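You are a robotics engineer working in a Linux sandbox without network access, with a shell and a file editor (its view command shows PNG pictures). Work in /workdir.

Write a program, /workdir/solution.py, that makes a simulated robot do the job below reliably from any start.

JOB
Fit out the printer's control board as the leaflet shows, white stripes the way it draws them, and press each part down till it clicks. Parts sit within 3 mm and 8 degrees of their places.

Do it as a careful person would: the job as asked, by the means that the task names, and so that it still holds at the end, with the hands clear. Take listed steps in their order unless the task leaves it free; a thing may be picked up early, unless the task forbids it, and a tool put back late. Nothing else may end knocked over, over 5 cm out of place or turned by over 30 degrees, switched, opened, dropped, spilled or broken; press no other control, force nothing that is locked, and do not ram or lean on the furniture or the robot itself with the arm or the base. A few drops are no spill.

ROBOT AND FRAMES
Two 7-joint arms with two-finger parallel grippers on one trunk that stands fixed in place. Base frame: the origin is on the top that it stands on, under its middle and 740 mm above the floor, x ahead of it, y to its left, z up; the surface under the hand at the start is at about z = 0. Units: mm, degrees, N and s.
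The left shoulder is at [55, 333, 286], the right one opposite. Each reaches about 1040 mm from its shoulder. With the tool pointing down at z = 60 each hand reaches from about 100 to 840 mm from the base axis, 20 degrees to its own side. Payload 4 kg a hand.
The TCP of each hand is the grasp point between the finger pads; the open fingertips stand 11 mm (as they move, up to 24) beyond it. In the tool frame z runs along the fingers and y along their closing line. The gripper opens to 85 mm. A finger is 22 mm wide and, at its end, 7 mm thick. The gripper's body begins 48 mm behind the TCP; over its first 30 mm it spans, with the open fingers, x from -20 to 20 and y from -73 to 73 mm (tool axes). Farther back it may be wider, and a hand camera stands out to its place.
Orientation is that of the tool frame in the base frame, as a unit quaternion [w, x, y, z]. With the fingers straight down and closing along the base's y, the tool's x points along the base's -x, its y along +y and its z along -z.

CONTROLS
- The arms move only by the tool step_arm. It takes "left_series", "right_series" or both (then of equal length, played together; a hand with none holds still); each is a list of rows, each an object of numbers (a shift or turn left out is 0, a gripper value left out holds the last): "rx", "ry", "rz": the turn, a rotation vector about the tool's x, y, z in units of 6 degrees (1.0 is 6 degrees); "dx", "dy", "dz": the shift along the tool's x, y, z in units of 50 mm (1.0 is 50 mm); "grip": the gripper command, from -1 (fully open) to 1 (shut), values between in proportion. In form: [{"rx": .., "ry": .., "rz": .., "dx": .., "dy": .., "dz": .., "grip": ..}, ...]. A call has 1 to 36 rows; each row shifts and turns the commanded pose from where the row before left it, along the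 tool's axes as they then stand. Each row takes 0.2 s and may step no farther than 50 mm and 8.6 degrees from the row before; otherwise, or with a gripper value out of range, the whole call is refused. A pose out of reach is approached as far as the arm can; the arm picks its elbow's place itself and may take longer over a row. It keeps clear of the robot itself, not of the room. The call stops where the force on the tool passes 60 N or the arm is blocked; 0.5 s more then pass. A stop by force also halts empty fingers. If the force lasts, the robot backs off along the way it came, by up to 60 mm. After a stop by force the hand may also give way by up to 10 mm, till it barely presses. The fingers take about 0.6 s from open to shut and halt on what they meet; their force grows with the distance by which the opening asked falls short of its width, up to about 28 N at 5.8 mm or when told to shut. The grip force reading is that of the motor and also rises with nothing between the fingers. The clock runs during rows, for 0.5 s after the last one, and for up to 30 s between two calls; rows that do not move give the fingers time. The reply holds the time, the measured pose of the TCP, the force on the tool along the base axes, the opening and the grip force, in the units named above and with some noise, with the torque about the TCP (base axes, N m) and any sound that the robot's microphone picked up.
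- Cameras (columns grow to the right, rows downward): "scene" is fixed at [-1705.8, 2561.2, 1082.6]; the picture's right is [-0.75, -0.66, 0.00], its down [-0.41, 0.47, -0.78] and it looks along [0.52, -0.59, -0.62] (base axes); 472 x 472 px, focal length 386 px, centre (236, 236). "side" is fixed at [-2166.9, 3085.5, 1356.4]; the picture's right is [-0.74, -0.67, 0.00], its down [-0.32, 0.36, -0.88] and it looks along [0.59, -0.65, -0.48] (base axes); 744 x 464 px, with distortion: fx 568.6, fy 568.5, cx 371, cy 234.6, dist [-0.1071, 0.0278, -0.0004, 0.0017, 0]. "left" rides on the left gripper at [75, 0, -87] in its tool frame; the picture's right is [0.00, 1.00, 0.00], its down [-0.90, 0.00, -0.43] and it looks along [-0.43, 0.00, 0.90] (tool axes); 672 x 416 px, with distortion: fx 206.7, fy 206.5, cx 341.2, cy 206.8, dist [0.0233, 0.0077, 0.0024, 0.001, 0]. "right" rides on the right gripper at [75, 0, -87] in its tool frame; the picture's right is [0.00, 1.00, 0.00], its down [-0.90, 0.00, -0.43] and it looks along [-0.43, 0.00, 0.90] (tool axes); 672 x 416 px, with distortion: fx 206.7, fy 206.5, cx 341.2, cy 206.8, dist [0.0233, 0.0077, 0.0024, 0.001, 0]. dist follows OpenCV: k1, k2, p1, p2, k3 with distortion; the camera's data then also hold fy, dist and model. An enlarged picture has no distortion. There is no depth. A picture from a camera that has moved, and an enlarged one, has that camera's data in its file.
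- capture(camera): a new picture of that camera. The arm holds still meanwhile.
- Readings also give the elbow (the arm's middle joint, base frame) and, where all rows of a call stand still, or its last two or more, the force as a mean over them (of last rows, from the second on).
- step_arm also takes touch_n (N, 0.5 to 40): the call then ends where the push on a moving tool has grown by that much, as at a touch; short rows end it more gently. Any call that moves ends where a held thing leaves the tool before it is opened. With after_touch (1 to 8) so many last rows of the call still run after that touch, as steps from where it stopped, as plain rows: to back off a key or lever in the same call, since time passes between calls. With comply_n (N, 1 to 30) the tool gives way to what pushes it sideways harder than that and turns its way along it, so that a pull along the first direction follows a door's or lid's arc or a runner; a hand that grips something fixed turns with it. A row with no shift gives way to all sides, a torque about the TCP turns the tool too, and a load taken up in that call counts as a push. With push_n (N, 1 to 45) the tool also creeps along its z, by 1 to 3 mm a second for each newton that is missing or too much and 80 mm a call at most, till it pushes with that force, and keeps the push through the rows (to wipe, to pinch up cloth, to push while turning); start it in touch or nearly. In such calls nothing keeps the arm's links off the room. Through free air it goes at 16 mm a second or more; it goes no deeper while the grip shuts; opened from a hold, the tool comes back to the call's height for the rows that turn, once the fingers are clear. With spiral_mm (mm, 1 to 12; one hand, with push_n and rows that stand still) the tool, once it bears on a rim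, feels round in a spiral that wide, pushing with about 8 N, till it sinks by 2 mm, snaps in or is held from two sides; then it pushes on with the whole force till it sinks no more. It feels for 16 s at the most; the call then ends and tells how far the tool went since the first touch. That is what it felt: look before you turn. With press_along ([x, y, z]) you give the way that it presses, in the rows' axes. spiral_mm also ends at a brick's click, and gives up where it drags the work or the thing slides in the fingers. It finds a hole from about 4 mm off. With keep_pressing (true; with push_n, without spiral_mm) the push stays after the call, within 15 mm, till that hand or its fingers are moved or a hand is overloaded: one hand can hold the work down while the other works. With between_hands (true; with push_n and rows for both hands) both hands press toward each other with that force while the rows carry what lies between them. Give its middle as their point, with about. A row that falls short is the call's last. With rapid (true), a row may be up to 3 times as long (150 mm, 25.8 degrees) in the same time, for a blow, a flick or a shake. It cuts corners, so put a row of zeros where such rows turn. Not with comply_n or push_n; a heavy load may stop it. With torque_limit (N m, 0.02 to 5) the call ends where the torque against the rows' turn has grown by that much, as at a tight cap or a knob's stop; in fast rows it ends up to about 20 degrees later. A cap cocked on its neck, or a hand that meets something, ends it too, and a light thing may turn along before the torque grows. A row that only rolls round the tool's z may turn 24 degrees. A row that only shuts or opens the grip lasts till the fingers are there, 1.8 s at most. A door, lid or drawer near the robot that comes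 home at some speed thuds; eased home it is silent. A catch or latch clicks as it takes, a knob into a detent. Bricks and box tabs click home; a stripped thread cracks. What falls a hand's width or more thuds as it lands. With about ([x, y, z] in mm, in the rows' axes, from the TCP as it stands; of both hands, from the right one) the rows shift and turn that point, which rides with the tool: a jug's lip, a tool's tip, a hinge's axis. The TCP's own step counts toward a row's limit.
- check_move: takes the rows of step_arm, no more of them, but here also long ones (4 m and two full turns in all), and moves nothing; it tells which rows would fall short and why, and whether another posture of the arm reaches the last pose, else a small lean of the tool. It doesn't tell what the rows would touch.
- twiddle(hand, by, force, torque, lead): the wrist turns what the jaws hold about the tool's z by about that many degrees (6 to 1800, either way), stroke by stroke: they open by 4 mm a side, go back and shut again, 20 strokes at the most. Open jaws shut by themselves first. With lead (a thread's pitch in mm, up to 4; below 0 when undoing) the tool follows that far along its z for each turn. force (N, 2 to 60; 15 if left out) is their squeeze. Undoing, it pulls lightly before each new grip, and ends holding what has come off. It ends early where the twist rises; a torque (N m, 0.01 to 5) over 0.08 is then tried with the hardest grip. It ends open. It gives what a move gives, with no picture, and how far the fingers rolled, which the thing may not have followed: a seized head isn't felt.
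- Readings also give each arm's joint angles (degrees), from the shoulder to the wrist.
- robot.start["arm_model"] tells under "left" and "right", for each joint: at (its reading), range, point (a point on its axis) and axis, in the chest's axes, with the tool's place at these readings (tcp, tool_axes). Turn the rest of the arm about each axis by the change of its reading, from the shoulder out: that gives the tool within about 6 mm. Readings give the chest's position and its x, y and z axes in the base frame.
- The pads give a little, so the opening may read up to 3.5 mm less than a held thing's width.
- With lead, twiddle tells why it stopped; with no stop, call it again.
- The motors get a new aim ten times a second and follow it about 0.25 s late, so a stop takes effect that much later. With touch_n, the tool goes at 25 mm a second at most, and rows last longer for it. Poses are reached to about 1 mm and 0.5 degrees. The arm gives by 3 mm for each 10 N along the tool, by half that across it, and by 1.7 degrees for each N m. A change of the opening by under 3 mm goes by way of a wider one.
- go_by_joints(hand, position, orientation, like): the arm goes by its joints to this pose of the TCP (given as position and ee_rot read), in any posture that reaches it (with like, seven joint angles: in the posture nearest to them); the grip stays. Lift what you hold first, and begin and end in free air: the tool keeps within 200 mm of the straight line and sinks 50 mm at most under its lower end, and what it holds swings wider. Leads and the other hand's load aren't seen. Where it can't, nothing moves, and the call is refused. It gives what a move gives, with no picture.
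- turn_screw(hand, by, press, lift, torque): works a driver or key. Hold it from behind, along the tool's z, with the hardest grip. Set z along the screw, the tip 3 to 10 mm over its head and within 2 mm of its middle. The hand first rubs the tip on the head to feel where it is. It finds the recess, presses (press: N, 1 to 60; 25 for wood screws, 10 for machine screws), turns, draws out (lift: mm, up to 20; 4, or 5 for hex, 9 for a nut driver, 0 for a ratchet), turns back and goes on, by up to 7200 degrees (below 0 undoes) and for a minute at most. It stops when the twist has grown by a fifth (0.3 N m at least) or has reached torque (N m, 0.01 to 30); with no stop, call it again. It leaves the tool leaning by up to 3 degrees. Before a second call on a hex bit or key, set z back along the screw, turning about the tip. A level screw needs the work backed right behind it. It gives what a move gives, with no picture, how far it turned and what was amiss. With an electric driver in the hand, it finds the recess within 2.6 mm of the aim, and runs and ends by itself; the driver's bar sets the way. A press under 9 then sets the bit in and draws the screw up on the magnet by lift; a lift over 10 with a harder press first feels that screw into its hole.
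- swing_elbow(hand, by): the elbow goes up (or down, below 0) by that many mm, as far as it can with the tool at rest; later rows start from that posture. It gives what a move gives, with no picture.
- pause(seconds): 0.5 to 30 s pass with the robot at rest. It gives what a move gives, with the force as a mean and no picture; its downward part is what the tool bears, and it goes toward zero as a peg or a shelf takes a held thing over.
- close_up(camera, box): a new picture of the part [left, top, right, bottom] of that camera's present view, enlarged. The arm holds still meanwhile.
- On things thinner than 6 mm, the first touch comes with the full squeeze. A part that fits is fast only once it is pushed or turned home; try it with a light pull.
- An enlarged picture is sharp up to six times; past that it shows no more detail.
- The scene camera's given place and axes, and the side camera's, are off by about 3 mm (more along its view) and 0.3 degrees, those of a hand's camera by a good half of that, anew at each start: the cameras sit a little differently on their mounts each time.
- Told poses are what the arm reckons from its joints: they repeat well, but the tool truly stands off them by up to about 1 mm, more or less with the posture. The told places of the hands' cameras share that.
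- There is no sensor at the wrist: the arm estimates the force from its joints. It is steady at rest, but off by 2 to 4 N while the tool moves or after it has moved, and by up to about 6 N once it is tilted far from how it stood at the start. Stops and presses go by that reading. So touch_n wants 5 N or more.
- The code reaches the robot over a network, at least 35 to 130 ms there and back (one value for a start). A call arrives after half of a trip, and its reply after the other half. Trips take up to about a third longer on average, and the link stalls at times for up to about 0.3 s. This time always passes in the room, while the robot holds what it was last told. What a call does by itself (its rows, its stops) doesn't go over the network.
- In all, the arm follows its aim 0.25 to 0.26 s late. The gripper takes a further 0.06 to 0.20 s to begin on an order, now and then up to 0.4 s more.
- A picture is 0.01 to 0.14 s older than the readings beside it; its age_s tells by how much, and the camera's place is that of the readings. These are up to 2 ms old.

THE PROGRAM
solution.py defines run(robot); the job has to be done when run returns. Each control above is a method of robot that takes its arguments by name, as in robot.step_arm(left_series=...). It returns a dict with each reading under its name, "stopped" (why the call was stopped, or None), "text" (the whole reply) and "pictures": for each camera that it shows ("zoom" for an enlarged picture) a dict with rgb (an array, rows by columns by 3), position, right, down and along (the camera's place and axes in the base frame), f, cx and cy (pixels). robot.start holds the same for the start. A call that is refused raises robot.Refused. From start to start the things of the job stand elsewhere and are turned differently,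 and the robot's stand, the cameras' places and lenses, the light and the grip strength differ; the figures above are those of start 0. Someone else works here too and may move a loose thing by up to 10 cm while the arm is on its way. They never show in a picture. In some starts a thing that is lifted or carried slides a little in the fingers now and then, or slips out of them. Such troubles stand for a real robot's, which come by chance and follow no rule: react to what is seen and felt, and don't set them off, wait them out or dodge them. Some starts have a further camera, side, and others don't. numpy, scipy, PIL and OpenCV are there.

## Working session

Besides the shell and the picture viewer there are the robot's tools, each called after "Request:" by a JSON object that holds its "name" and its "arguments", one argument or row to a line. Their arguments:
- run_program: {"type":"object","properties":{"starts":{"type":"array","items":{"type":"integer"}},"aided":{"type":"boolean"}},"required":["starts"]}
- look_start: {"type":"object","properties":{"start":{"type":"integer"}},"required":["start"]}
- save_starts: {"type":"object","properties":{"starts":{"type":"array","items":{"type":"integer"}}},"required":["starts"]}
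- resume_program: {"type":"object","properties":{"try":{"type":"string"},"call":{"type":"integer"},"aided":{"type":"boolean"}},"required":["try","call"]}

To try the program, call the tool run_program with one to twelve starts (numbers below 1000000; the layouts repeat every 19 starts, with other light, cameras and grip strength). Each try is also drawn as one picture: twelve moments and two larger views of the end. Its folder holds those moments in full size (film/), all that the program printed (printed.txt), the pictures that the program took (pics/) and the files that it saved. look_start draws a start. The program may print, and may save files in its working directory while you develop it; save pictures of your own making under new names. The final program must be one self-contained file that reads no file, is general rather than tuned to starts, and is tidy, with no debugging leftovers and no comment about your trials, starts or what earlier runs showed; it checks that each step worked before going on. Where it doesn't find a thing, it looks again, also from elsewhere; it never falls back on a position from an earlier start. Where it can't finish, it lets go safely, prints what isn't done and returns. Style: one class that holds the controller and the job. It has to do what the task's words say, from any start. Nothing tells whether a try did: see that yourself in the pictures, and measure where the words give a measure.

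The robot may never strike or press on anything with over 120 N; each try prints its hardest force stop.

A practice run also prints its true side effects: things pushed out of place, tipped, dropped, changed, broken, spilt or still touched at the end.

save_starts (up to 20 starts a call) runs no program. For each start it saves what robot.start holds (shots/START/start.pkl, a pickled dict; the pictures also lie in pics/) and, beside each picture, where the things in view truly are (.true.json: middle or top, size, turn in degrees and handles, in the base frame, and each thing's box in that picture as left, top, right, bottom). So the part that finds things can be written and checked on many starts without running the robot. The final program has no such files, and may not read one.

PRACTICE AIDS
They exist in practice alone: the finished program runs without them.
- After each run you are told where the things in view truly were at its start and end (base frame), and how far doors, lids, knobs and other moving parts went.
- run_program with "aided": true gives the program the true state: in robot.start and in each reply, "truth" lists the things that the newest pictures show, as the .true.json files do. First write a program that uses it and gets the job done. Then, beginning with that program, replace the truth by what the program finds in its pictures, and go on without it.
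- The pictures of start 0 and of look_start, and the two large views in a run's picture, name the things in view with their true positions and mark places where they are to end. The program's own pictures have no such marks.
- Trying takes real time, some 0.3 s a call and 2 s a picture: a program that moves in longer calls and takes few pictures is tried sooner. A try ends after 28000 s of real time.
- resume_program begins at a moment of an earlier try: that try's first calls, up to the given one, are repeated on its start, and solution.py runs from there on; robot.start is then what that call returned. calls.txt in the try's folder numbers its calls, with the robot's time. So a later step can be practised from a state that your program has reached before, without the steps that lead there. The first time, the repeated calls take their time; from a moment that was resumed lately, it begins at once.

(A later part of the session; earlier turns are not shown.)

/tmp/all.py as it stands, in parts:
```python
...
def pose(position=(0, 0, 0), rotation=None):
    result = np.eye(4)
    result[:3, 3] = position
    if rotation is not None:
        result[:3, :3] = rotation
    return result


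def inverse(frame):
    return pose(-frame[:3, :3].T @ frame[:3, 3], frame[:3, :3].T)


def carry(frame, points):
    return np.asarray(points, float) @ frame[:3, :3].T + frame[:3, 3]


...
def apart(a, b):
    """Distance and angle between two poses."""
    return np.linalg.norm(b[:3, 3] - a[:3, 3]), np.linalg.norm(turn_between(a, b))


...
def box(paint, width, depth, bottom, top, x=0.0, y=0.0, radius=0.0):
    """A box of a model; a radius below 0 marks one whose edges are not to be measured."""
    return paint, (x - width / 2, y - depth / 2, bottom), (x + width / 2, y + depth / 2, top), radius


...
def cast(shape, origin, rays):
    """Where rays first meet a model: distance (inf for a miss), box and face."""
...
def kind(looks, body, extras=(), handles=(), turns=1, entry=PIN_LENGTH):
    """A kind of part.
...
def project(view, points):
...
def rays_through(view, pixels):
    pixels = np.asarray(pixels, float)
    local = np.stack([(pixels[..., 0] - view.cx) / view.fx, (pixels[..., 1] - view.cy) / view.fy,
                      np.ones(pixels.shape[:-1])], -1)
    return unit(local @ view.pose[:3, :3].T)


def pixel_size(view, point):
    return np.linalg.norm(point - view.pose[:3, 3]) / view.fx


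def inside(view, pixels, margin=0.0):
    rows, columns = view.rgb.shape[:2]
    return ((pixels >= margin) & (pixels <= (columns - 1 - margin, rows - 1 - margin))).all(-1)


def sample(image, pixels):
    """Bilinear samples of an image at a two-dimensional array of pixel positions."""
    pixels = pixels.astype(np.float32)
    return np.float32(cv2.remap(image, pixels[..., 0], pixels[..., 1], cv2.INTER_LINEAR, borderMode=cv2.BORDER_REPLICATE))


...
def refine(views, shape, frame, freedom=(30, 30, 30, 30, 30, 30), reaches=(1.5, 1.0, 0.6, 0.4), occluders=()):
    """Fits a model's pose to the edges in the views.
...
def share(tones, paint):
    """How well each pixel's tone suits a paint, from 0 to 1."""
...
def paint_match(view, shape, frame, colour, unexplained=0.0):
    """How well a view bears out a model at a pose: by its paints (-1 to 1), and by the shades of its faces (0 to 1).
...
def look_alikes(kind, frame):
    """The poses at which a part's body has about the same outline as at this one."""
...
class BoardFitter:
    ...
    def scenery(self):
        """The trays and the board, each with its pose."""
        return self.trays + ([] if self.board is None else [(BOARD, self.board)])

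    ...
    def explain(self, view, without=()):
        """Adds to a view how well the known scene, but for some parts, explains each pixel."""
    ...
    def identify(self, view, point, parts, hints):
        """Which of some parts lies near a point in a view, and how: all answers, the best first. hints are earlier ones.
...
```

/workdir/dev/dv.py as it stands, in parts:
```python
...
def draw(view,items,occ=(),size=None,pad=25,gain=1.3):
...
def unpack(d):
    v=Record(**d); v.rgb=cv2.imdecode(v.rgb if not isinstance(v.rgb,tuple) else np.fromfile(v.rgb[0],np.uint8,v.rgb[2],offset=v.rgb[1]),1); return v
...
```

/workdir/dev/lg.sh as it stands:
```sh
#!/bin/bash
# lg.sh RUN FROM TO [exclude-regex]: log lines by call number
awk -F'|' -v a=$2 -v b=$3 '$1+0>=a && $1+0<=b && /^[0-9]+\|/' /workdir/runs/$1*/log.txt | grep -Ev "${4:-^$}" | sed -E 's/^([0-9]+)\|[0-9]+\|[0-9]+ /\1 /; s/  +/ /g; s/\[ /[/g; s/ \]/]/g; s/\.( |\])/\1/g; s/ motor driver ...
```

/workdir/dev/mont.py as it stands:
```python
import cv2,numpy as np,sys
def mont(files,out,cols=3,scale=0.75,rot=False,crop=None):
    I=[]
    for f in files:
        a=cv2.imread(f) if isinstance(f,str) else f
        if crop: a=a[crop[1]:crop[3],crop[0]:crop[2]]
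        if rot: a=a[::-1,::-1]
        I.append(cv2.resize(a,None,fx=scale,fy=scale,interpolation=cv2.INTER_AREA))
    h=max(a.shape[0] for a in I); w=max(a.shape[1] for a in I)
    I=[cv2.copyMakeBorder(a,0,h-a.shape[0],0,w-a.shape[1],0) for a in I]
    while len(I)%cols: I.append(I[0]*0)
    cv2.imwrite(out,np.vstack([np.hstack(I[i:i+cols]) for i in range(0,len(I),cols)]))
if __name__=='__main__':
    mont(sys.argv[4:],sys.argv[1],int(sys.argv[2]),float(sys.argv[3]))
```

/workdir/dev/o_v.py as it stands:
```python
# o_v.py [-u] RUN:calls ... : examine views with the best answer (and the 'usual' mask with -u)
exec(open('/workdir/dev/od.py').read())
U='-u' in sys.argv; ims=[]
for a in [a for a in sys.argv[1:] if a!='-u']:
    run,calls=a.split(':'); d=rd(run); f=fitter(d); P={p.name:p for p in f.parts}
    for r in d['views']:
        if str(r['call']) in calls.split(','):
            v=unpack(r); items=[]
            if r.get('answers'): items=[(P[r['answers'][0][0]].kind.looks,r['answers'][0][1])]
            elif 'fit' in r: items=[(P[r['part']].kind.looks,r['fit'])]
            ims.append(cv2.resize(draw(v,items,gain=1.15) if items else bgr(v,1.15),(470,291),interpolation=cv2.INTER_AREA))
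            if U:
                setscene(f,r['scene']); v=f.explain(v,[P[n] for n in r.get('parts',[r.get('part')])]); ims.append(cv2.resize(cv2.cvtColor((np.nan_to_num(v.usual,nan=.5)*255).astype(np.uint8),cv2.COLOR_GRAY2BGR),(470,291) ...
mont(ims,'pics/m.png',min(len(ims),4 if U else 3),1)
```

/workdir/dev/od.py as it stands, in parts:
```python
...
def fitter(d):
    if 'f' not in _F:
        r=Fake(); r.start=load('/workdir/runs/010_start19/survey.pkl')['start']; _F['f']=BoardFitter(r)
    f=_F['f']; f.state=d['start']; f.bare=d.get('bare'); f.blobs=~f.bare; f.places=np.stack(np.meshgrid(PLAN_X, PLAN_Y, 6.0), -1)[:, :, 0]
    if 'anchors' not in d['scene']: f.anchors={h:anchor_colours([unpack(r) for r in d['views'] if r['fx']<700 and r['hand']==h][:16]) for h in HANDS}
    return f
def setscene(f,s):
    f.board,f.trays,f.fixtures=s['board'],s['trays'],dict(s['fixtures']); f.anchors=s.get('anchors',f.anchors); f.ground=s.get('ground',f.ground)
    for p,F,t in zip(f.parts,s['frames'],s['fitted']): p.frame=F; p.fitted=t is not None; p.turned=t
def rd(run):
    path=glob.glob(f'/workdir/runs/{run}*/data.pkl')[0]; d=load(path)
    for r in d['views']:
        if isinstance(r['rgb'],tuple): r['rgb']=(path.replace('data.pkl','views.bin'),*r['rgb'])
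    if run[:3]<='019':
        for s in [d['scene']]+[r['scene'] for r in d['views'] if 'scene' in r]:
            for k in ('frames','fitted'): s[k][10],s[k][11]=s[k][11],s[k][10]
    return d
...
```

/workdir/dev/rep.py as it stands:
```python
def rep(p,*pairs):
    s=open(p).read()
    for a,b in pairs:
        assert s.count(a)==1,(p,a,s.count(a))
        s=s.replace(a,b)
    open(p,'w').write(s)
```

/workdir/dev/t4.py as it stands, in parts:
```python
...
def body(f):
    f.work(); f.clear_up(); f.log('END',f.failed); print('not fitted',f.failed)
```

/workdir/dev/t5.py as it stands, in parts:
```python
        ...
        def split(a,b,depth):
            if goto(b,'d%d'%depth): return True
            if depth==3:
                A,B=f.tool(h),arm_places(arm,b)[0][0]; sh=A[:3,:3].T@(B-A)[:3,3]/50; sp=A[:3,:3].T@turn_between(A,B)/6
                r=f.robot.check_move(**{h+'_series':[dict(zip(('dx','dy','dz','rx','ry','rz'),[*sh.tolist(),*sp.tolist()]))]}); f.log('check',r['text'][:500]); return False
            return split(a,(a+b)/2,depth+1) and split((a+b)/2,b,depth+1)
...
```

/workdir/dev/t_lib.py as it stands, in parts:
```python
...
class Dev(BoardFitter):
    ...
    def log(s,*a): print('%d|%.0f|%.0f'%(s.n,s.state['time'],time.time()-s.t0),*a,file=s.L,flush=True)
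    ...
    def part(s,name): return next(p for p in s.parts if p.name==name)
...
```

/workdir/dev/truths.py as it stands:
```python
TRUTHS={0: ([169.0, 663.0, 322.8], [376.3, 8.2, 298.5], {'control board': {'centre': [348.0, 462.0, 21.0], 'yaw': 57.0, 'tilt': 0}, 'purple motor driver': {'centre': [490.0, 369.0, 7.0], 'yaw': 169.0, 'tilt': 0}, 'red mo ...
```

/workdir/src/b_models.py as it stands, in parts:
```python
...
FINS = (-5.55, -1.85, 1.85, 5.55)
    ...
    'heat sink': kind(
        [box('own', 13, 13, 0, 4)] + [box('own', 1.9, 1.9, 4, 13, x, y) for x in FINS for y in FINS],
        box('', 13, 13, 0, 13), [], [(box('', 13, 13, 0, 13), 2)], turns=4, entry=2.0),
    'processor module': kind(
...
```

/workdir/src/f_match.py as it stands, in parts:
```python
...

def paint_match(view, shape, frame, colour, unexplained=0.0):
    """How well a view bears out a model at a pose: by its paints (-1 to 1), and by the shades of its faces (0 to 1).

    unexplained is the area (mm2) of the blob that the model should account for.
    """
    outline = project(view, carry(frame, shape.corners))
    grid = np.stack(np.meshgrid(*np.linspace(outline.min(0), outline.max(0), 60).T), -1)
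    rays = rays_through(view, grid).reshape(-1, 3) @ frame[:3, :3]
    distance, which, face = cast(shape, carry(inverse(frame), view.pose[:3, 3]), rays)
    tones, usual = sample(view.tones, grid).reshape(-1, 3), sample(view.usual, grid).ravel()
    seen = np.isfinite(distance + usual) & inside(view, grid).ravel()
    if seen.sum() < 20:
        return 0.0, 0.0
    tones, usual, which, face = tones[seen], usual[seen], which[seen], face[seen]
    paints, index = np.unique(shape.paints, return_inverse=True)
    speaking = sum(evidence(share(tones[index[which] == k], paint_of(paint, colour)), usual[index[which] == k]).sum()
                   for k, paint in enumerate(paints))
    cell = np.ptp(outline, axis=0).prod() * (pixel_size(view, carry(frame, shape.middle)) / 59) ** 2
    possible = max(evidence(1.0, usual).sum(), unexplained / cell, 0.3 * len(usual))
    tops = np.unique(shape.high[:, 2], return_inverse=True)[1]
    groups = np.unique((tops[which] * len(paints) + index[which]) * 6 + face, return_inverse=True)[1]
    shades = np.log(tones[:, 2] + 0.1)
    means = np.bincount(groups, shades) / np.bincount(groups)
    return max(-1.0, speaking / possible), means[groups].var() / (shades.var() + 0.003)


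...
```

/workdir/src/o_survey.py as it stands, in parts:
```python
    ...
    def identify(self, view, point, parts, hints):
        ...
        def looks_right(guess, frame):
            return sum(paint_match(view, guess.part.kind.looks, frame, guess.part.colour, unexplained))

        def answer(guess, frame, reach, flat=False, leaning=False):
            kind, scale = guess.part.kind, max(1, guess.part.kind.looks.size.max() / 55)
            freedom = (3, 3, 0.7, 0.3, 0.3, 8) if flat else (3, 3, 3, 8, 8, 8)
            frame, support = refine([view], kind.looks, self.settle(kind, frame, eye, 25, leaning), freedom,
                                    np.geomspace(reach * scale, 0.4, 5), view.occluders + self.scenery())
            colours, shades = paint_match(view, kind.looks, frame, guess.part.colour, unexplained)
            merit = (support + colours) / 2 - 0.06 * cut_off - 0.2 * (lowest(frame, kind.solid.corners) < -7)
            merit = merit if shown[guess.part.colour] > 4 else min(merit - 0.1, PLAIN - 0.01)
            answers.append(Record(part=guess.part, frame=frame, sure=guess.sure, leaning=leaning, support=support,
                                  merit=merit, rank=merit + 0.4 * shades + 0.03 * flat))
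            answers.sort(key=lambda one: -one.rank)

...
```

```bash
cd /workdir; cat dev/dv.py | head -40; cat > dev/o_blem.py <<'E'
exec(open('/workdir/dev/od.py').read())
def stray(view, shape, frame):
    outline = project(view, carry(frame, shape.corners))
    grid = np.stack(np.meshgrid(*np.linspace(outline.min(0), outline.max(0), 80).T), -1)
    distance, which, face = cast(shape, carry(inverse(frame), view.pose[:3, 3]), rays_through(view, grid).reshape(-1, 3) @ frame[:3, :3])
    faces = np.where(np.isfinite(distance + sample(view.usual, grid).ravel()) & inside(view, grid).ravel(), 6 * which + face, -1).reshape(80, 80)
    inner = (faces >= 0) & (ndimage.maximum_filter(faces, 7) == ndimage.minimum_filter(faces, 7))
    logs = np.log(sample(cv2.GaussianBlur(view.rgb, (0, 0), 1.0), grid) + 20)
    rough = (ndimage.maximum_filter(logs, (3, 3, 1)) - ndimage.minimum_filter(logs, (3, 3, 1))).max(2)
    return [((rough > t) & inner).sum() / max(1, (faces >= 0).sum()) for t in (0.15,0.25,0.35)]
if __name__=='__main__':
  for a in sys.argv[1:]:
    run,calls=a.split(':'); d=rd(run); f=fitter(d); P={p.name:p for p in f.parts}
    for r in d['views']:
        if str(r['call']) in calls.split(','):
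            setscene(f,r['scene']); n,F=(r['answers'][0][:2] if r.get('answers') else (r['part'],r['fit'])); p=P[n]
            v=f.explain(unpack(r),[p]); print(a,r['call'],n)
            for G in look_alikes(p.kind,F):
                G2,s=refine([v],p.kind.looks,G,(3,3,3,8,8,8),np.geomspace(1.5,.4,5),v.occluders+f.scenery())
                print('  up',G2[2,:3].round(1),'s %.2f'%s,'c %.2f sh %.2f'%paint_match(v,p.kind.looks,G2,p.colour),'stray',np.round(stray(v,p.kind.looks,G2),3), 'd',np.linalg.norm(carry(G2,p.kind.body.middle)-carry(F,p.kind.body.middle)).round(1))
E
python3 dev/o_blem.py 028_start142:554,602,564
```

```text
import sys,pickle,glob,time; sys.path.insert(0,'/workdir/dev')
from mont import mont
open('/tmp/all.py','w').write(''.join(open(_f).read() for _f in sorted(glob.glob('/workdir/src/[a-z]_*.py')))); exec(compile(open('/tmp/all.py').read(),'/tmp/all.py','exec'))
np.set_printoptions(precision=2,suppress=True,linewidth=170)
def load(f): return pickle.load(open(f,'rb'))
def mkview(p):
    R=Rotation.from_matrix(np.array([p['right'],p['down'],p['along']]).T).as_matrix()
    return Record(rgb=p['rgb'],pose=pose(p['position'],R),fx=p['f'],fy=p.get('fy',p['f']),cx=p['cx']-.5,cy=p['cy']-.5,dist=p.get('dist'))
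def draw(view,items,occ=(),size=None,pad=25,gain=1.3):
    im=np.clip(view.rgb[:,:,::-1]*float(gain),0,255).astype(np.uint8); k=2
    im=cv2.resize(im,None,fx=k,fy=k,interpolation=cv2.INTER_CUBIC); Q=[]
    for shape,frame in items:
        e=visible_edges(view,shape,frame,occ); q=(project(view,carry(frame,e.points))+.5)*k-.5
        Q.append((project(view,carry(frame,shape.corners))+.5)*k)
        for a in q: cv2.circle(im,(int(round(a[0])),int(round(a[1]))),1,(0,255,255),-1)
    if size:
        Q=np.vstack(Q); c=(Q.min(0)+Q.max(0))/2; h=(Q.max(0)-Q.min(0)).max()/2+pad; s=size/2/h
        im=cv2.warpAffine(cv2.GaussianBlur(im,(0,0),max(.3,.35/s)),np.array([[s,0,size/2-s*c[0]],[0,s,size/2-s*c[1]]]),(size,size),flags=cv2.INTER_LINEAR)
    return im
def unpack(d):
    v=Record(**d); v.rgb=cv2.imdecode(v.rgb if not isinstance(v.rgb,tuple) else np.fromfile(v.rgb[0],np.uint8,v.rgb[2],offset=v.rgb[1]),1); return v
def show(im,name='m',gain=1):
    cv2.imwrite(f'/workdir/pics/{name}.png',np.clip(im[...,::-1]*gain,0,255).astype(np.uint8))
028_start142:554,602,564 554 yellow relay
  up [ 0.5  0.3 -0.8] s 0.88 c 0.89 sh 0.57 stray [0. 0. 0.] d 0.1
  up [-0.5  0.3  0.8] s 0.88 c 0.94 sh 0.57 stray [0.08 0.05 0.03] d 0.3
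  up [ 0.8 -0.5  0.3] s 0.58 c 0.92 sh 0.49 stray [0.15 0.09 0.06] d 2.1
  up [-0.8 -0.5 -0.3] s 0.39 c 0.77 sh 0.34 stray [0.12 0.08 0.06] d 1.2
  up [-0.8 -0.3  0.5] s 0.53 c 0.94 sh 0.43 stray [0.09 0.06 0.04] d 0.1
  up [-0.3 -0.5  0.8] s 0.50 c 0.90 sh 0.60 stray [0.12 0.07 0.04] d 0.5
  up [ 0.8 -0.3 -0.5] s 0.33 c 0.81 sh 0.47 stray [0.09 0.06 0.04] d 0.7
  up [-0.3  0.5 -0.8] s 0.60 c 0.80 sh 0.48 stray [0.06 0.03 0.02] d 2.2
028_start142:554,602,564 564 yellow relay
  up [ 0.5  0.3 -0.8] s 0.95 c 0.71 sh 0.21 stray [0.02 0.   0.  ] d 0.8
  up [-0.5  0.3  0.8] s 1.00 c 0.81 sh 0.09 stray [0.24 0.17 0.11] d 2.7
  up [ 0.6 -0.8  0.3] s 0.52 c 0.74 sh 0.00 stray [0.34 0.23 0.16] d 10.7
  up [-0.6 -0.7 -0.3] s 0.40 c 0.70 sh 0.00 stray [0.32 0.22 0.16] d 11.0
  up [-0.8 -0.3  0.5] s 0.56 c 0.60 sh 0.20 stray [0.23 0.17 0.13] d 1.3
  up [-0.3 -0.6  0.7] s 0.43 c 0.66 sh 0.01 stray [0.3  0.2  0.14] d 7.1
  up [ 0.8 -0.3 -0.5] s 0.76 c 0.80 sh 0.38 stray [0.23 0.17 0.11] d 1.4
  up [-0.4  0.7 -0.6] s 0.39 c 0.67 sh 0.01 stray [0.2  0.13 0.09] d 5.7
028_start142:554,602,564 602 yellow relay
  up [-0. -0. -1.] s 0.78 c 0.96 sh 0.26 stray [0.01 0.   0.  ] d 0.4
  up [ 0. -0.  1.] s 1.00 c 0.99 sh 0.23 stray [0.11 0.07 0.05] d 0.4
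  up [ 1.  -0.2 -0. ] s 0.20 c 0.77 sh 0.26 stray [0.17 0.12 0.09] d 0.8
  up [-1.  0.  0.] s 0.31 c 0.65 sh 0.11 stray [0.15 0.1  0.08] d 1.4
  up [-1.   0.1 -0. ] s 0.78 c 0.77 sh 0.64 stray [0.13 0.1  0.08] d 7.1
  up [-0.  0.  1.] s 0.55 c 0.84 sh 0.06 stray [0.13 0.09 0.07] d 2.1
  up [1.  0.1 0. ] s 0.77 c 0.75 sh 0.59 stray [0.13 0.1  0.08] d 7.0
  up [-0.  -0.1 -1. ] s 0.32 c 0.71 sh 0.08 stray [0.09 0.06 0.05] d 3.1
```

```bash
cd /workdir; cat > dev/o_blem2.py <<'E'
exec(open('/workdir/dev/od.py').read())
def stray(view, shape, frame):
    outline = project(view, carry(frame, shape.corners))
    grid = np.stack(np.meshgrid(*np.linspace(outline.min(0), outline.max(0), 80).T), -1)
    distance, which, face = cast(shape, carry(inverse(frame), view.pose[:3, 3]), rays_through(view, grid).reshape(-1, 3) @ frame[:3, :3])
    faces = np.where(np.isfinite(distance + sample(view.usual, grid).ravel()) & inside(view, grid).ravel(), 6 * which + face, -1).reshape(80, 80)
    own=(np.array(shape.paints)[which]=='own').reshape(80,80)
    inner = own&(faces >= 0) & (ndimage.maximum_filter(faces, 7) == ndimage.minimum_filter(faces, 7))
    logs = np.log(sample(cv2.GaussianBlur(view.rgb, (0, 0), 1.0), grid) + 20)
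    rough = (ndimage.maximum_filter(logs, (3, 3, 1)) - ndimage.minimum_filter(logs, (3, 3, 1))).max(2)
    return [((rough > t) & inner).sum() / max(1, (faces >= 0).sum()) for t in (0.15,0.25)]
R={}
for run in sys.argv[1:]:
    d=rd(run); f=fitter(d); P={p.name:p for p in f.parts}
    for r in d['views']:
        if r.get('answers') and r['answers'][0][2]>0.7: k='id'; n,F=r['answers'][0][:2]
        elif r.get('held') is not None and 'fit' in r and ('relay' in r['part'] or 'plug' in r['part']): k='held'; n,F=r['part'],r['fit']
        else: continue
        setscene(f,r['scene']); p=P[n]; v=f.explain(unpack(r),[p]); s=stray(v,p.kind.looks,F)
        R.setdefault((k,p.kind_name),[]).append((s[0],s[1],run[-3:],r['call']))
for k,v in sorted(R.items()):
    a=np.array([x[:2] for x in v]); print(k,len(v),np.percentile(a[:,0],[50,90,100]).round(3),np.percentile(a[:,1],[50,90,100]).round(3),[(x[2],x[3],round(float(x[1]),3)) for x in sorted(v,key=lambda x:-x[1])[:5]])
E
ls -d runs/027* runs/028* | tr '\n' ' '; time python3 dev/o_blem2.py $(ls -d runs/027_start* runs/028_start* | sed 's#runs/##' | grep -v 142)
```

```text
runs/027_start133 runs/027_start136 runs/027_start139 runs/027_start141 runs/027_start143 runs/027_start144 runs/027_start147 runs/027_start149 runs/028_start134 runs/028_start137 runs/028_start142 runs/028_start145 runs/028_start146 runs/028_start148 runs/028_start150 runs/028_start163 ('held', 'relay') 52 [0.01 0.05 0.14] [0.   0.01 0.03] [('150', 877, 0.027), ('145', 613, 0.011), ('146', 439, 0.01), ('139', 407, 0.007), ('139', 409, 0.007)]
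('held', 'terminal plug') 111 [0.   0.01 0.04] [0.   0.01 0.01] [('145', 789, 0.011), ('133', 508, 0.009), ('144', 571, 0.007), ('145', 787, 0.006), ('146', 564, 0.006)]
('id', 'fan bridge') 35 [0.02 0.02 0.05] [0.01 0.01 0.03] [('137', 1773, 0.026), ('137', 2023, 0.017), ('137', 1795, 0.014), ('137', 1907, 0.014), ('137', 1803, 0.013)]
('id', 'fuse') 59 [0.01 0.02 0.04] [0.   0.01 0.03] [('147', 433, 0.027), ('144', 424, 0.027), ('137', 918, 0.014), ('144', 493, 0.011), ('144', 482, 0.011)]
('id', 'heat sink') 68 [0.   0.02 0.23] [0.   0.   0.17] [('150', 572, 0.175), ('147', 57, 0.127), ('145', 447, 0.125), ('147', 334, 0.014), ('150', 66, 0.004)]
('id', 'motor driver') 87 [0. 0. 0.] [0. 0. 0.] [('133', 52, 0.0), ('133', 60, 0.0), ('133', 64, 0.0), ('133', 70, 0.0), ('136', 58, 0.0)]
('id', 'processor module') 16 [0.   0.   0.01] [0. 0. 0.] [('133', 76, 0.0), ('136', 66, 0.0), ('139', 76, 0.0), ('141', 78, 0.0), ('143', 78, 0.0)]
('id', 'relay') 19 [0.   0.01 0.08] [0.   0.   0.04] [('150', 933, 0.035), ('143', 76, 0.0), ('133', 82, 0.0), ('136', 71, 0.0), ('139', 74, 0.0)]
('id', 'terminal plug') 83 [0.   0.   0.01] [0.   0.   0.01] [('148', 75, 0.008), ('133', 74, 0.003), ('145', 73, 0.001), ('136', 68, 0.001), ('143', 72, 0.001)]
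real	1m18.246s
user	1m18.674s
sys	0m1.003s
```

```bash
cd /workdir; python3 dev/o_v.py 028_start150:572,877,933 027_start147:57,433 028_start145:447; W=170 dev/lg.sh 028_start150 565 600 'slide True|snap|board True|! step_arm stopped|None n0|340 855|390 795|nothing' | head -20;  W=170 dev/lg.sh 028_start150 870 960 'slide True|snap|board True|! step_arm stopped|None n0|340 855|390 795|nothing' | head -20
```

```text
565 hold True [0 0 0] [-0.1 -0.1 0.4] f0.99 
565 plan purpleS right w13 lean0 c1.0 cost 1.1 SEAT
566 TESTDROP purpleS [-53 -22 91]
569 set_gap gap 0.0 force 22 F[3.1 -0.7 -1.5]
572 identify right [436 -48 30] purpleS c[453.4 -39.8 28.4] up[0 0 -1] yaw-9 m 0.86 s 0.77 | other None | alt 0.82
572 plan purpleS right w13 lean135 c10.6 cost 24.1 STAGE purpleS c[448 260 6.5] up[0 1 0] yaw180
575 sight d[0 0.3 -0.1] [0 0 0.2] f0.78 c0.93
577 sight d[0 -0.2 0.2] [0 0 -0.1] f0.88 c0.85
579 set_gap gap 12.8 force 28 F[1.7 -1.8 0.9]
582 hold True [0 0.1 0] [-0.2 0 -0.2] f0.82 
582 plan purpleS right w13 lean135 c5.7 cost 20.9 STAGE purpleS c[288 -172 6.5] up[0 1 0] yaw-150
586 hold True [0.1 0 0] [-0.1 -0.1 0] f0.81 
593 sight d[1.7 0.5 0.6] [-1.5 -1.2 0.7] f0.65 c0.50
593 plan purpleS right w13 lean60 c5.0 cost 8.0 SEAT
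597 sight d[-1.8 0.4 -1] [1.5 1.2 -0.9] f0.48 c0.72
599 sight d[-0.3 -0.2 -0.3] [5.7 3.3 -0.1] f0.62 c0.66
600 plan purpleS right w13 lean60 c3.3 cost 6.1 SEAT
870 sight d[-0.4 -0.5 -0.1] [0 0 -0.1] f0.99 c0.99
872 sight d[0.2 0.1 0] [0 0 0] f0.90 c0.99
874 set_gap gap 18.8 force 28 F[2.4 -2.5 -0.6]
877 hold True [0 0 -0.1] [0 0 0] f0.85 
877 plan yellow relay right w19 lean0 c0.5 cost 0.5 SEAT
879 TESTDROP yellow relay [37 40 89]
882 set_gap gap 0.0 force 22 F[2.3 -1.9 -1.9]
909 travel FAILED left [340 855 430] z[0 0 -1] x[0 -1 0] from [-88 -2 2 105 0 78 -150]
933 identify left [524 -98 6] yellow relay c[528.3 -96.2 25.5] up[0.2 -0.52 0.83] yaw98 m 0.89 s 0.84 | other None | alt 0.80
933 survey missing [] (113s)
933 plan yellow relay left w19 lean15 c1.5 cost 2.1 SEAT
938 sight d[-0.5 -1.1 1] [-7.8 -2.3 -1.5] f0.40 c0.82
939 plan yellow relay left w19 lean15 c1.0 cost 1.3 SEAT
942 sight d[-3.3 -2.8 1.9] [-2.8 2 -7.2] f0.41 c0.72
943 plan yellow relay left w19 lean15 c0.8 cost 1.0 SEAT
946 sight d[-0.2 0.8 1.9] [-0.9 -1.8 -0.3] f0.26 c0.76
949 identify left [524 -99 29] yellow relay c[532.3 -96.6 26.4] up[0.56 0 -0.83] yaw-180 m 0.95 s 0.92 | other None | alt 0.78
949 look_again yellow relay True
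949 plan yellow relay left w22 lean-120 c5.0 cost 14.4 STAGE yellow relay c[288 -124 9.5] up[1 0 0] yaw-90
953 sight d[-1.1 -0.6 0.2] [-0.3 0.4 -0.3] f0.71 c0.88
```

View /workdir/pics/m.png

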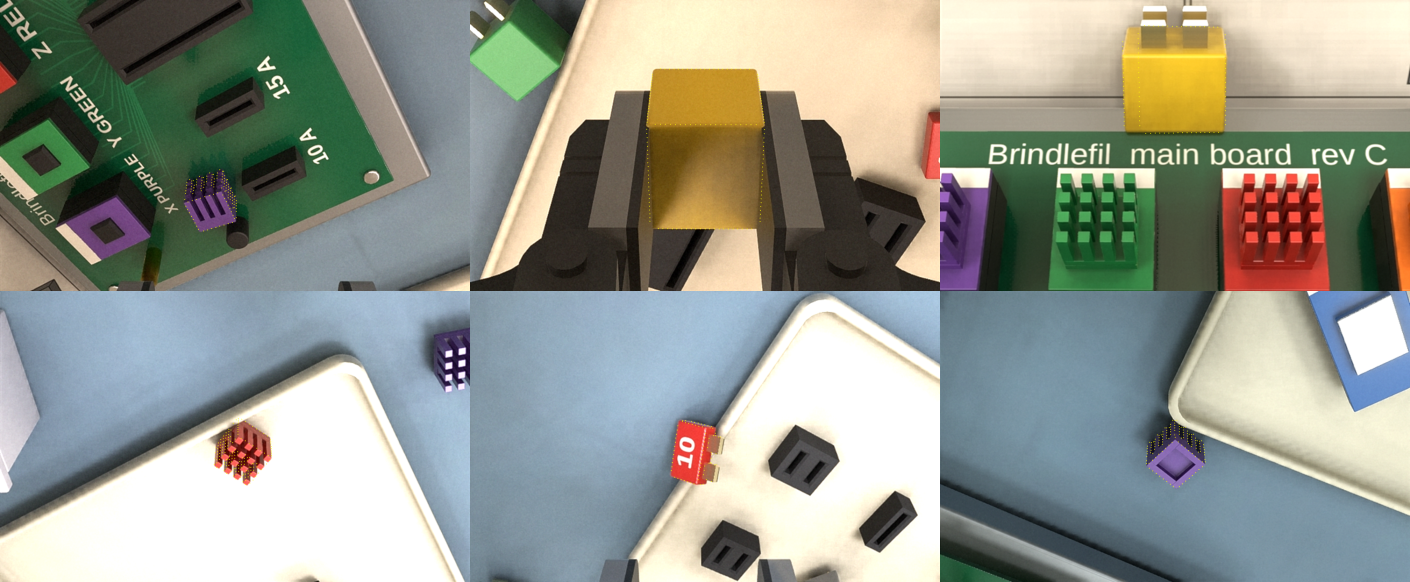

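```bash
cd /workdir; cat > /tmp/e.py <<'E'
exec(open('/workdir/dev/rep.py').read())
rep('src/b_models.py',("""        [box('own', 13, 13, 0, 4)] + [box('own', 1.9, 1.9, 4, 13, x, y) for x in FINS for y in FINS],
""","""        [box('own', 1.9, 1.9, 4, 13, x, y) for x in FINS for y in FINS] + [box('own', 8.8, 8.8, 2, 4)]
        + [one for at in (-5.45, 5.45) for one in (box('own', 13, 2.1, 0, 4, y=at), box('own', 2.1, 8.8, 0, 4, at))],
"""))
rep('src/f_match.py',("""def paint_match(view, shape, frame, colour, unexplained=0.0):""",'''def covering(view, shape, frame, count):
    """A square grid of pixels over a model: for each, whether it meets the model, and which box and face of it."""
    outline = project(view, carry(frame, shape.corners))
    grid = np.stack(np.meshgrid(*np.linspace(outline.min(0), outline.max(0), count).T), -1)
    rays = rays_through(view, grid).reshape(-1, 3) @ frame[:3, :3]
    distance, which, face = (one.reshape(count, count) for one in cast(shape, carry(inverse(frame), view.pose[:3, 3]), rays))
    return grid, np.isfinite(distance), which, face


def stray_edges(view, shape, frame):
    """The share of a model in a view that shows edges where the part has a plain face."""
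    grid, met, which, face = covering(view, shape, frame, 80)
    seen = met & np.isfinite(sample(view.usual, grid)) & inside(view, grid)
    faces = np.where(seen & (np.array(shape.paints)[which] == 'own'), 6 * which + face, -1)
    plain = (faces >= 0) & (ndimage.morphological_gradient(faces, 7) == 0)
    shades = np.log(sample(cv2.GaussianBlur(view.rgb, (0, 0), 1.0), grid) + 20)
    return (plain & (ndimage.morphological_gradient(shades, (3, 3, 1)).max(2) > 0.2)).sum() / max(1, seen.sum())


def paint_match(view, shape, frame, colour, unexplained=0.0):'''),
("""    outline = project(view, carry(frame, shape.corners))
    grid = np.stack(np.meshgrid(*np.linspace(outline.min(0), outline.max(0), 60).T), -1)
    rays = rays_through(view, grid).reshape(-1, 3) @ frame[:3, :3]
    distance, which, face = cast(shape, carry(inverse(frame), view.pose[:3, 3]), rays)
    tones, usual = sample(view.tones, grid).reshape(-1, 3), sample(view.usual, grid).ravel()
    seen = np.isfinite(distance + usual) & inside(view, grid).ravel()
""","""    grid, met, which, face = covering(view, shape, frame, 60)
    tones, usual = sample(view.tones, grid), sample(view.usual, grid)
    seen = met & np.isfinite(usual) & inside(view, grid)
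"""),
("cell = np.ptp(outline, axis=0).prod() * (pixel_size(view, carry(frame, shape.middle)) / 59) ** 2","cell = (grid[1, 1] - grid[0, 0]).prod() * pixel_size(view, carry(frame, shape.middle)) ** 2"),
("""    outline = project(view, carry(frame, shape.corners))
    grid = np.stack(np.meshgrid(*np.linspace(outline.min(0), outline.max(0), 60).T), -1)
    distance, which, _ = cast(shape, carry(inverse(frame), view.pose[:3, 3]), rays_through(view, grid).reshape(-1, 3) @ frame[:3, :3])
    own = np.isfinite(distance) & (np.array(shape.paints)[which] == 'own')
    return float(share(sample(view.tones, grid).reshape(-1, 3)[own], colour).mean()) if own.sum() > 400 else 0.0
""","""    grid, met, which, _ = covering(view, shape, frame, 60)
    own = met & (np.array(shape.paints)[which] == 'own')
    return float(share(sample(view.tones, grid)[own], colour).mean()) if own.sum() > 400 else 0.0
"""))
rep('src/o_survey.py',("""            return sum(paint_match(view, guess.part.kind.looks, frame, guess.part.colour, unexplained))
""","""            looks = guess.part.kind.looks
            return sum(paint_match(view, looks, frame, guess.part.colour, unexplained)) - 5 * stray_edges(view, looks, frame)
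"""),
("merit=merit, rank=merit + 0.4 * shades + 0.03 * flat))","merit=merit, rank=merit + 0.4 * shades + 0.03 * flat - 3 * stray_edges(view, kind.looks, frame)))"))
E
python3 /tmp/e.py; python3 dev/o_ident.py 028_start142:554,602 028_start150:572,933 027_start147:57 028_start145:447
cat > dev/o_blem3.py <<'E'
exec(open('/workdir/dev/od.py').read())
R={}
for run in sys.argv[1:]:
    d=rd(run); f=fitter(d); P={p.name:p for p in f.parts}
    for r in d['views']:
        if not(r.get('held') is not None and 'fit' in r): continue
        n,F=r['part'],r['fit']
        setscene(f,r['scene']); p=P[n]; v=f.explain(unpack(r),[p]); R.setdefault(p.kind_name,[]).append((stray_edges(v,p.kind.looks,F),run[-3:],r['call']))
for k,v in sorted(R.items()):
    a=np.array([x[0] for x in v]); print(k,len(v),np.percentile(a,[50,90,100]).round(3),[(x[1],x[2],round(float(x[0]),3)) for x in sorted(v,key=lambda x:-x[0])[:8]])
E
python3 dev/o_blem3.py $(ls -d runs/027_start* runs/028_start* | sed 's#runs/##' | grep -v 142); python3 dev/o_blem3.py 028_start142 | grep relay; nproc
```

```text
42 554 WAS yellow relay [467.8  23.2  35.3] up[ 0.54 -0.28  0.8 ] m0.84 NOW yellow relay [464.1  23.8  39.7] up[ 0.54  0.28 -0.79] m0.83 3.3s
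42 602 WAS yellow relay [434.1 -30.2  38.9] up[-0.    0.02  1.  ] m0.98 NOW yellow relay [434.7 -30.3  43.8] up[-0. -0. -1.] m0.81 1.9s
50 572 WAS purple heat sink [453.4 -39.8  28.4] up[-0. -0. -1.] m0.86 NOW purple heat sink [453.3 -39.9  28.5] up[ 0. -1. -0.] m0.83 4.7s
50 933 WAS yellow relay [528.3 -96.2  25.5] up[ 0.2  -0.52  0.83] m0.89 NOW yellow relay [528.3 -96.2  25.5] up[ 0.2  -0.52  0.83] m0.89 1.9s
47 57 WAS red heat sink [441.8 279.9  11. ] up[ 1.   -0.02  0.02] m0.79 NOW red heat sink [445.  278.   17.3] up[-0.02  0.05  1.  ] m0.63 3.0s
45 447 WAS purple heat sink [450.9 -17.5   6.6] up[ 0. -0. -1.] m0.92 NOW purple heat sink [450.9 -17.5   6.5] up[ 0. -0. -1.] m0.92 2.6s
fan bridge 65 [0.   0.01 0.12] [('134', 1079, 0.122), ('134', 1077, 0.105), ('137', 1761, 0.098), ('137', 1764, 0.06), ('143', 642, 0.017), ('137', 2065, 0.014), ('146', 586, 0.013), ('134', 1073, 0.011)]
fuse 142 [0.01 0.02 0.06] [('147', 455, 0.064), ('163', 522, 0.043), ('149', 350, 0.033), ('163', 476, 0.032), ('145', 718, 0.029), ('163', 520, 0.028), ('147', 506, 0.027), ('134', 418, 0.027)]
heat sink 191 [0.01 0.04 0.17] [('150', 586, 0.168), ('150', 582, 0.117), ('137', 824, 0.074), ('134', 234, 0.069), ('163', 308, 0.065), ('145', 570, 0.063), ('150', 615, 0.061), ('139', 357, 0.051)]
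motor driver 222 [0.   0.01 0.02] [('146', 179, 0.019), ('141', 117, 0.017), ('150', 308, 0.017), ('146', 177, 0.017), ('134', 177, 0.016), ('139', 204, 0.014), ('134', 175, 0.014), ('136', 222, 0.014)]
processor module 52 [0.   0.02 0.03] [('134', 365, 0.027), ('133', 333, 0.021), ('141', 289, 0.02), ('149', 301, 0.018), ('143', 382, 0.018), ('149', 303, 0.017), ('137', 879, 0.015), ('143', 380, 0.015)]
relay 52 [0.   0.02 0.04] [('150', 877, 0.041), ('146', 439, 0.023), ('149', 330, 0.022), ('139', 409, 0.018), ('139', 407, 0.018), ('146', 437, 0.017), ('145', 613, 0.015), ('143', 406, 0.011)]
terminal plug 111 [0.   0.01 0.01] [('134', 875, 0.014), ('144', 571, 0.014), ('145', 789, 0.013), ('133', 508, 0.01), ('141', 493, 0.01), ('163', 712, 0.009), ('145', 787, 0.009), ('148', 640, 0.007)]
relay 69 [0.15 0.2  0.24] [('142', 569, 0.238), ('142', 571, 0.236), ('142', 815, 0.207), ('142', 564, 0.199), ('142', 663, 0.199), ('142', 923, 0.198), ('142', 749, 0.197), ('142', 1041, 0.197)]
2
```

```bash
cd /workdir; grep -n "red heat sink" runs/027_start147/log.txt | cut -c1-170 | head; python3 - <<'E'
exec(open('/workdir/dev/od.py').read())
print(TRUTHS[147%19][2]['red heat sink'])
ims=[]
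for run,call in (('027_start147',57),('028_start150',933)):
    d=rd(run); f=fitter(d); P={p.name:p for p in f.parts}
    r=next(r for r in d['views'] if r['call']==call); setscene(f,r['scene']); parts=[P[n] for n in r['parts']]
    v=f.explain(unpack(r),parts); A=f.identify(v,r['point'],parts,[]); seen=[]
    for a in A:
        if any(min(apart(a.frame@t,b)[1] for t in a.part.kind.turns)<10 for b in seen): continue
        seen.append(a.frame); print(a.part.name,carry(a.frame,a.part.kind.looks.middle).round(1),a.frame[2,:3].round(2),'m %.2f s %.2f rank %.2f stray %.3f'%(a.merit,a.support,a.rank,stray_edges(v,a.part.kind.looks,a.frame)))
        if len(seen)<4: ims.append(draw(v,[(a.part.kind.looks,a.frame)],size=330,gain=1.1))
        if len(seen)>4: break
for run,call in (('028_start134',1079),('028_start134',234),('028_start137',824)):
    d=rd(run); f=fitter(d); P={p.name:p for p in f.parts}
    r=next(r for r in d['views'] if r['call']==call); ims.append(draw(unpack(r),[(P[r['part']].kind.looks,r['fit'])],size=330,gain=1.1))
mont(ims,'pics/m.png',3,1)
E
```

```text
4:55|96|193 identify left [442. 280.  12.] red heat sink c[444.5 284.3  18.1] up[0.04 0.05 1.  ] yaw-66 m 0.68 s 0.63 | other red fuse 0.61 | alt 0.75
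5:57|102|204 identify left [442. 280.  12.] red heat sink c[441.8 279.9  11. ] up[ 1.   -0.02  0.02] yaw-21 m 0.79 s 0.73 | other red fuse 0.57 | alt 0.64
156:313|548|761 ===== red heat sink red heat sink c[441.8 279.9  11. ] up[ 1.   -0.02  0.02] yaw-21
157:313|548|770 plan red heat sink right w13 lean180 c12.0 cost 22.5 STAGE red heat sink c[224.  180.    6.5] up[1. 0. 0.] yaw150 (8s)
163:323|567|800 plan red heat sink right w13 lean180 c10.0 cost 21.4 STAGE red heat sink c[224.  180.    6.5] up[1. 0. 0.] yaw150
169:334|603|836 identify right [224. 181.   7.] red heat sink c[223.4 179.1   6.6] up[ 0. -0.  1.] yaw60 m 0.87 s 0.92 | other None | alt 0.85
170:334|603|836 look_again red heat sink True
171:334|603|838 plan red heat sink right w13 lean0 c1.1 cost 1.1 SEAT
177:344|620|856 plan red heat sink right w13 lean0 c1.0 cost 1.1 SEAT
188:357|641|880 FITTED red heat sink
{'centre': [442.0, 280.0, 11.0], 'yaw': -66.0, 'tilt': 0}
red heat sink [445.  278.   17.3] [-0.02  0.05  1.  ] m 0.63 s 0.54 rank 0.81 stray 0.000
red heat sink [442.  279.9  10.8] [ 1.    0.03 -0.  ] m 0.77 s 0.71 rank 0.67 stray 0.046
red heat sink [443.9 278.9  15. ] [-0.45 -0.58  0.68] m 0.62 s 0.47 rank 0.50 stray 0.049
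red heat sink [446.9 276.4  20.1] [ 1.  0. -0.] m 0.49 s 0.36 rank 0.47 stray 0.038
red heat sink [446.2 277.2  19.5] [0.99 0.06 0.15] m 0.55 s 0.41 rank 0.40 stray 0.056
yellow relay [528.3 -96.2  25.5] [ 0.2  -0.52  0.83] m 0.89 s 0.84 rank 0.74 stray 0.050
yellow relay [528.5 -99.8  26.7] [-0.77 -0.59  0.26] m 0.80 s 0.68 rank 0.71 stray 0.050
yellow relay [532.4 -97.1  24.7] [ 0.98  0.04 -0.19] m 0.76 s 0.60 rank 0.58 stray 0.072
yellow relay [527.1 -94.3  28.9] [ 0.79 -0.57 -0.24] m 0.66 s 0.46 rank 0.54 stray 0.044
yellow relay [533.  -97.4  22.8] [-1.  0.  0.] m 0.74 s 0.60 rank 0.54 stray 0.094
```

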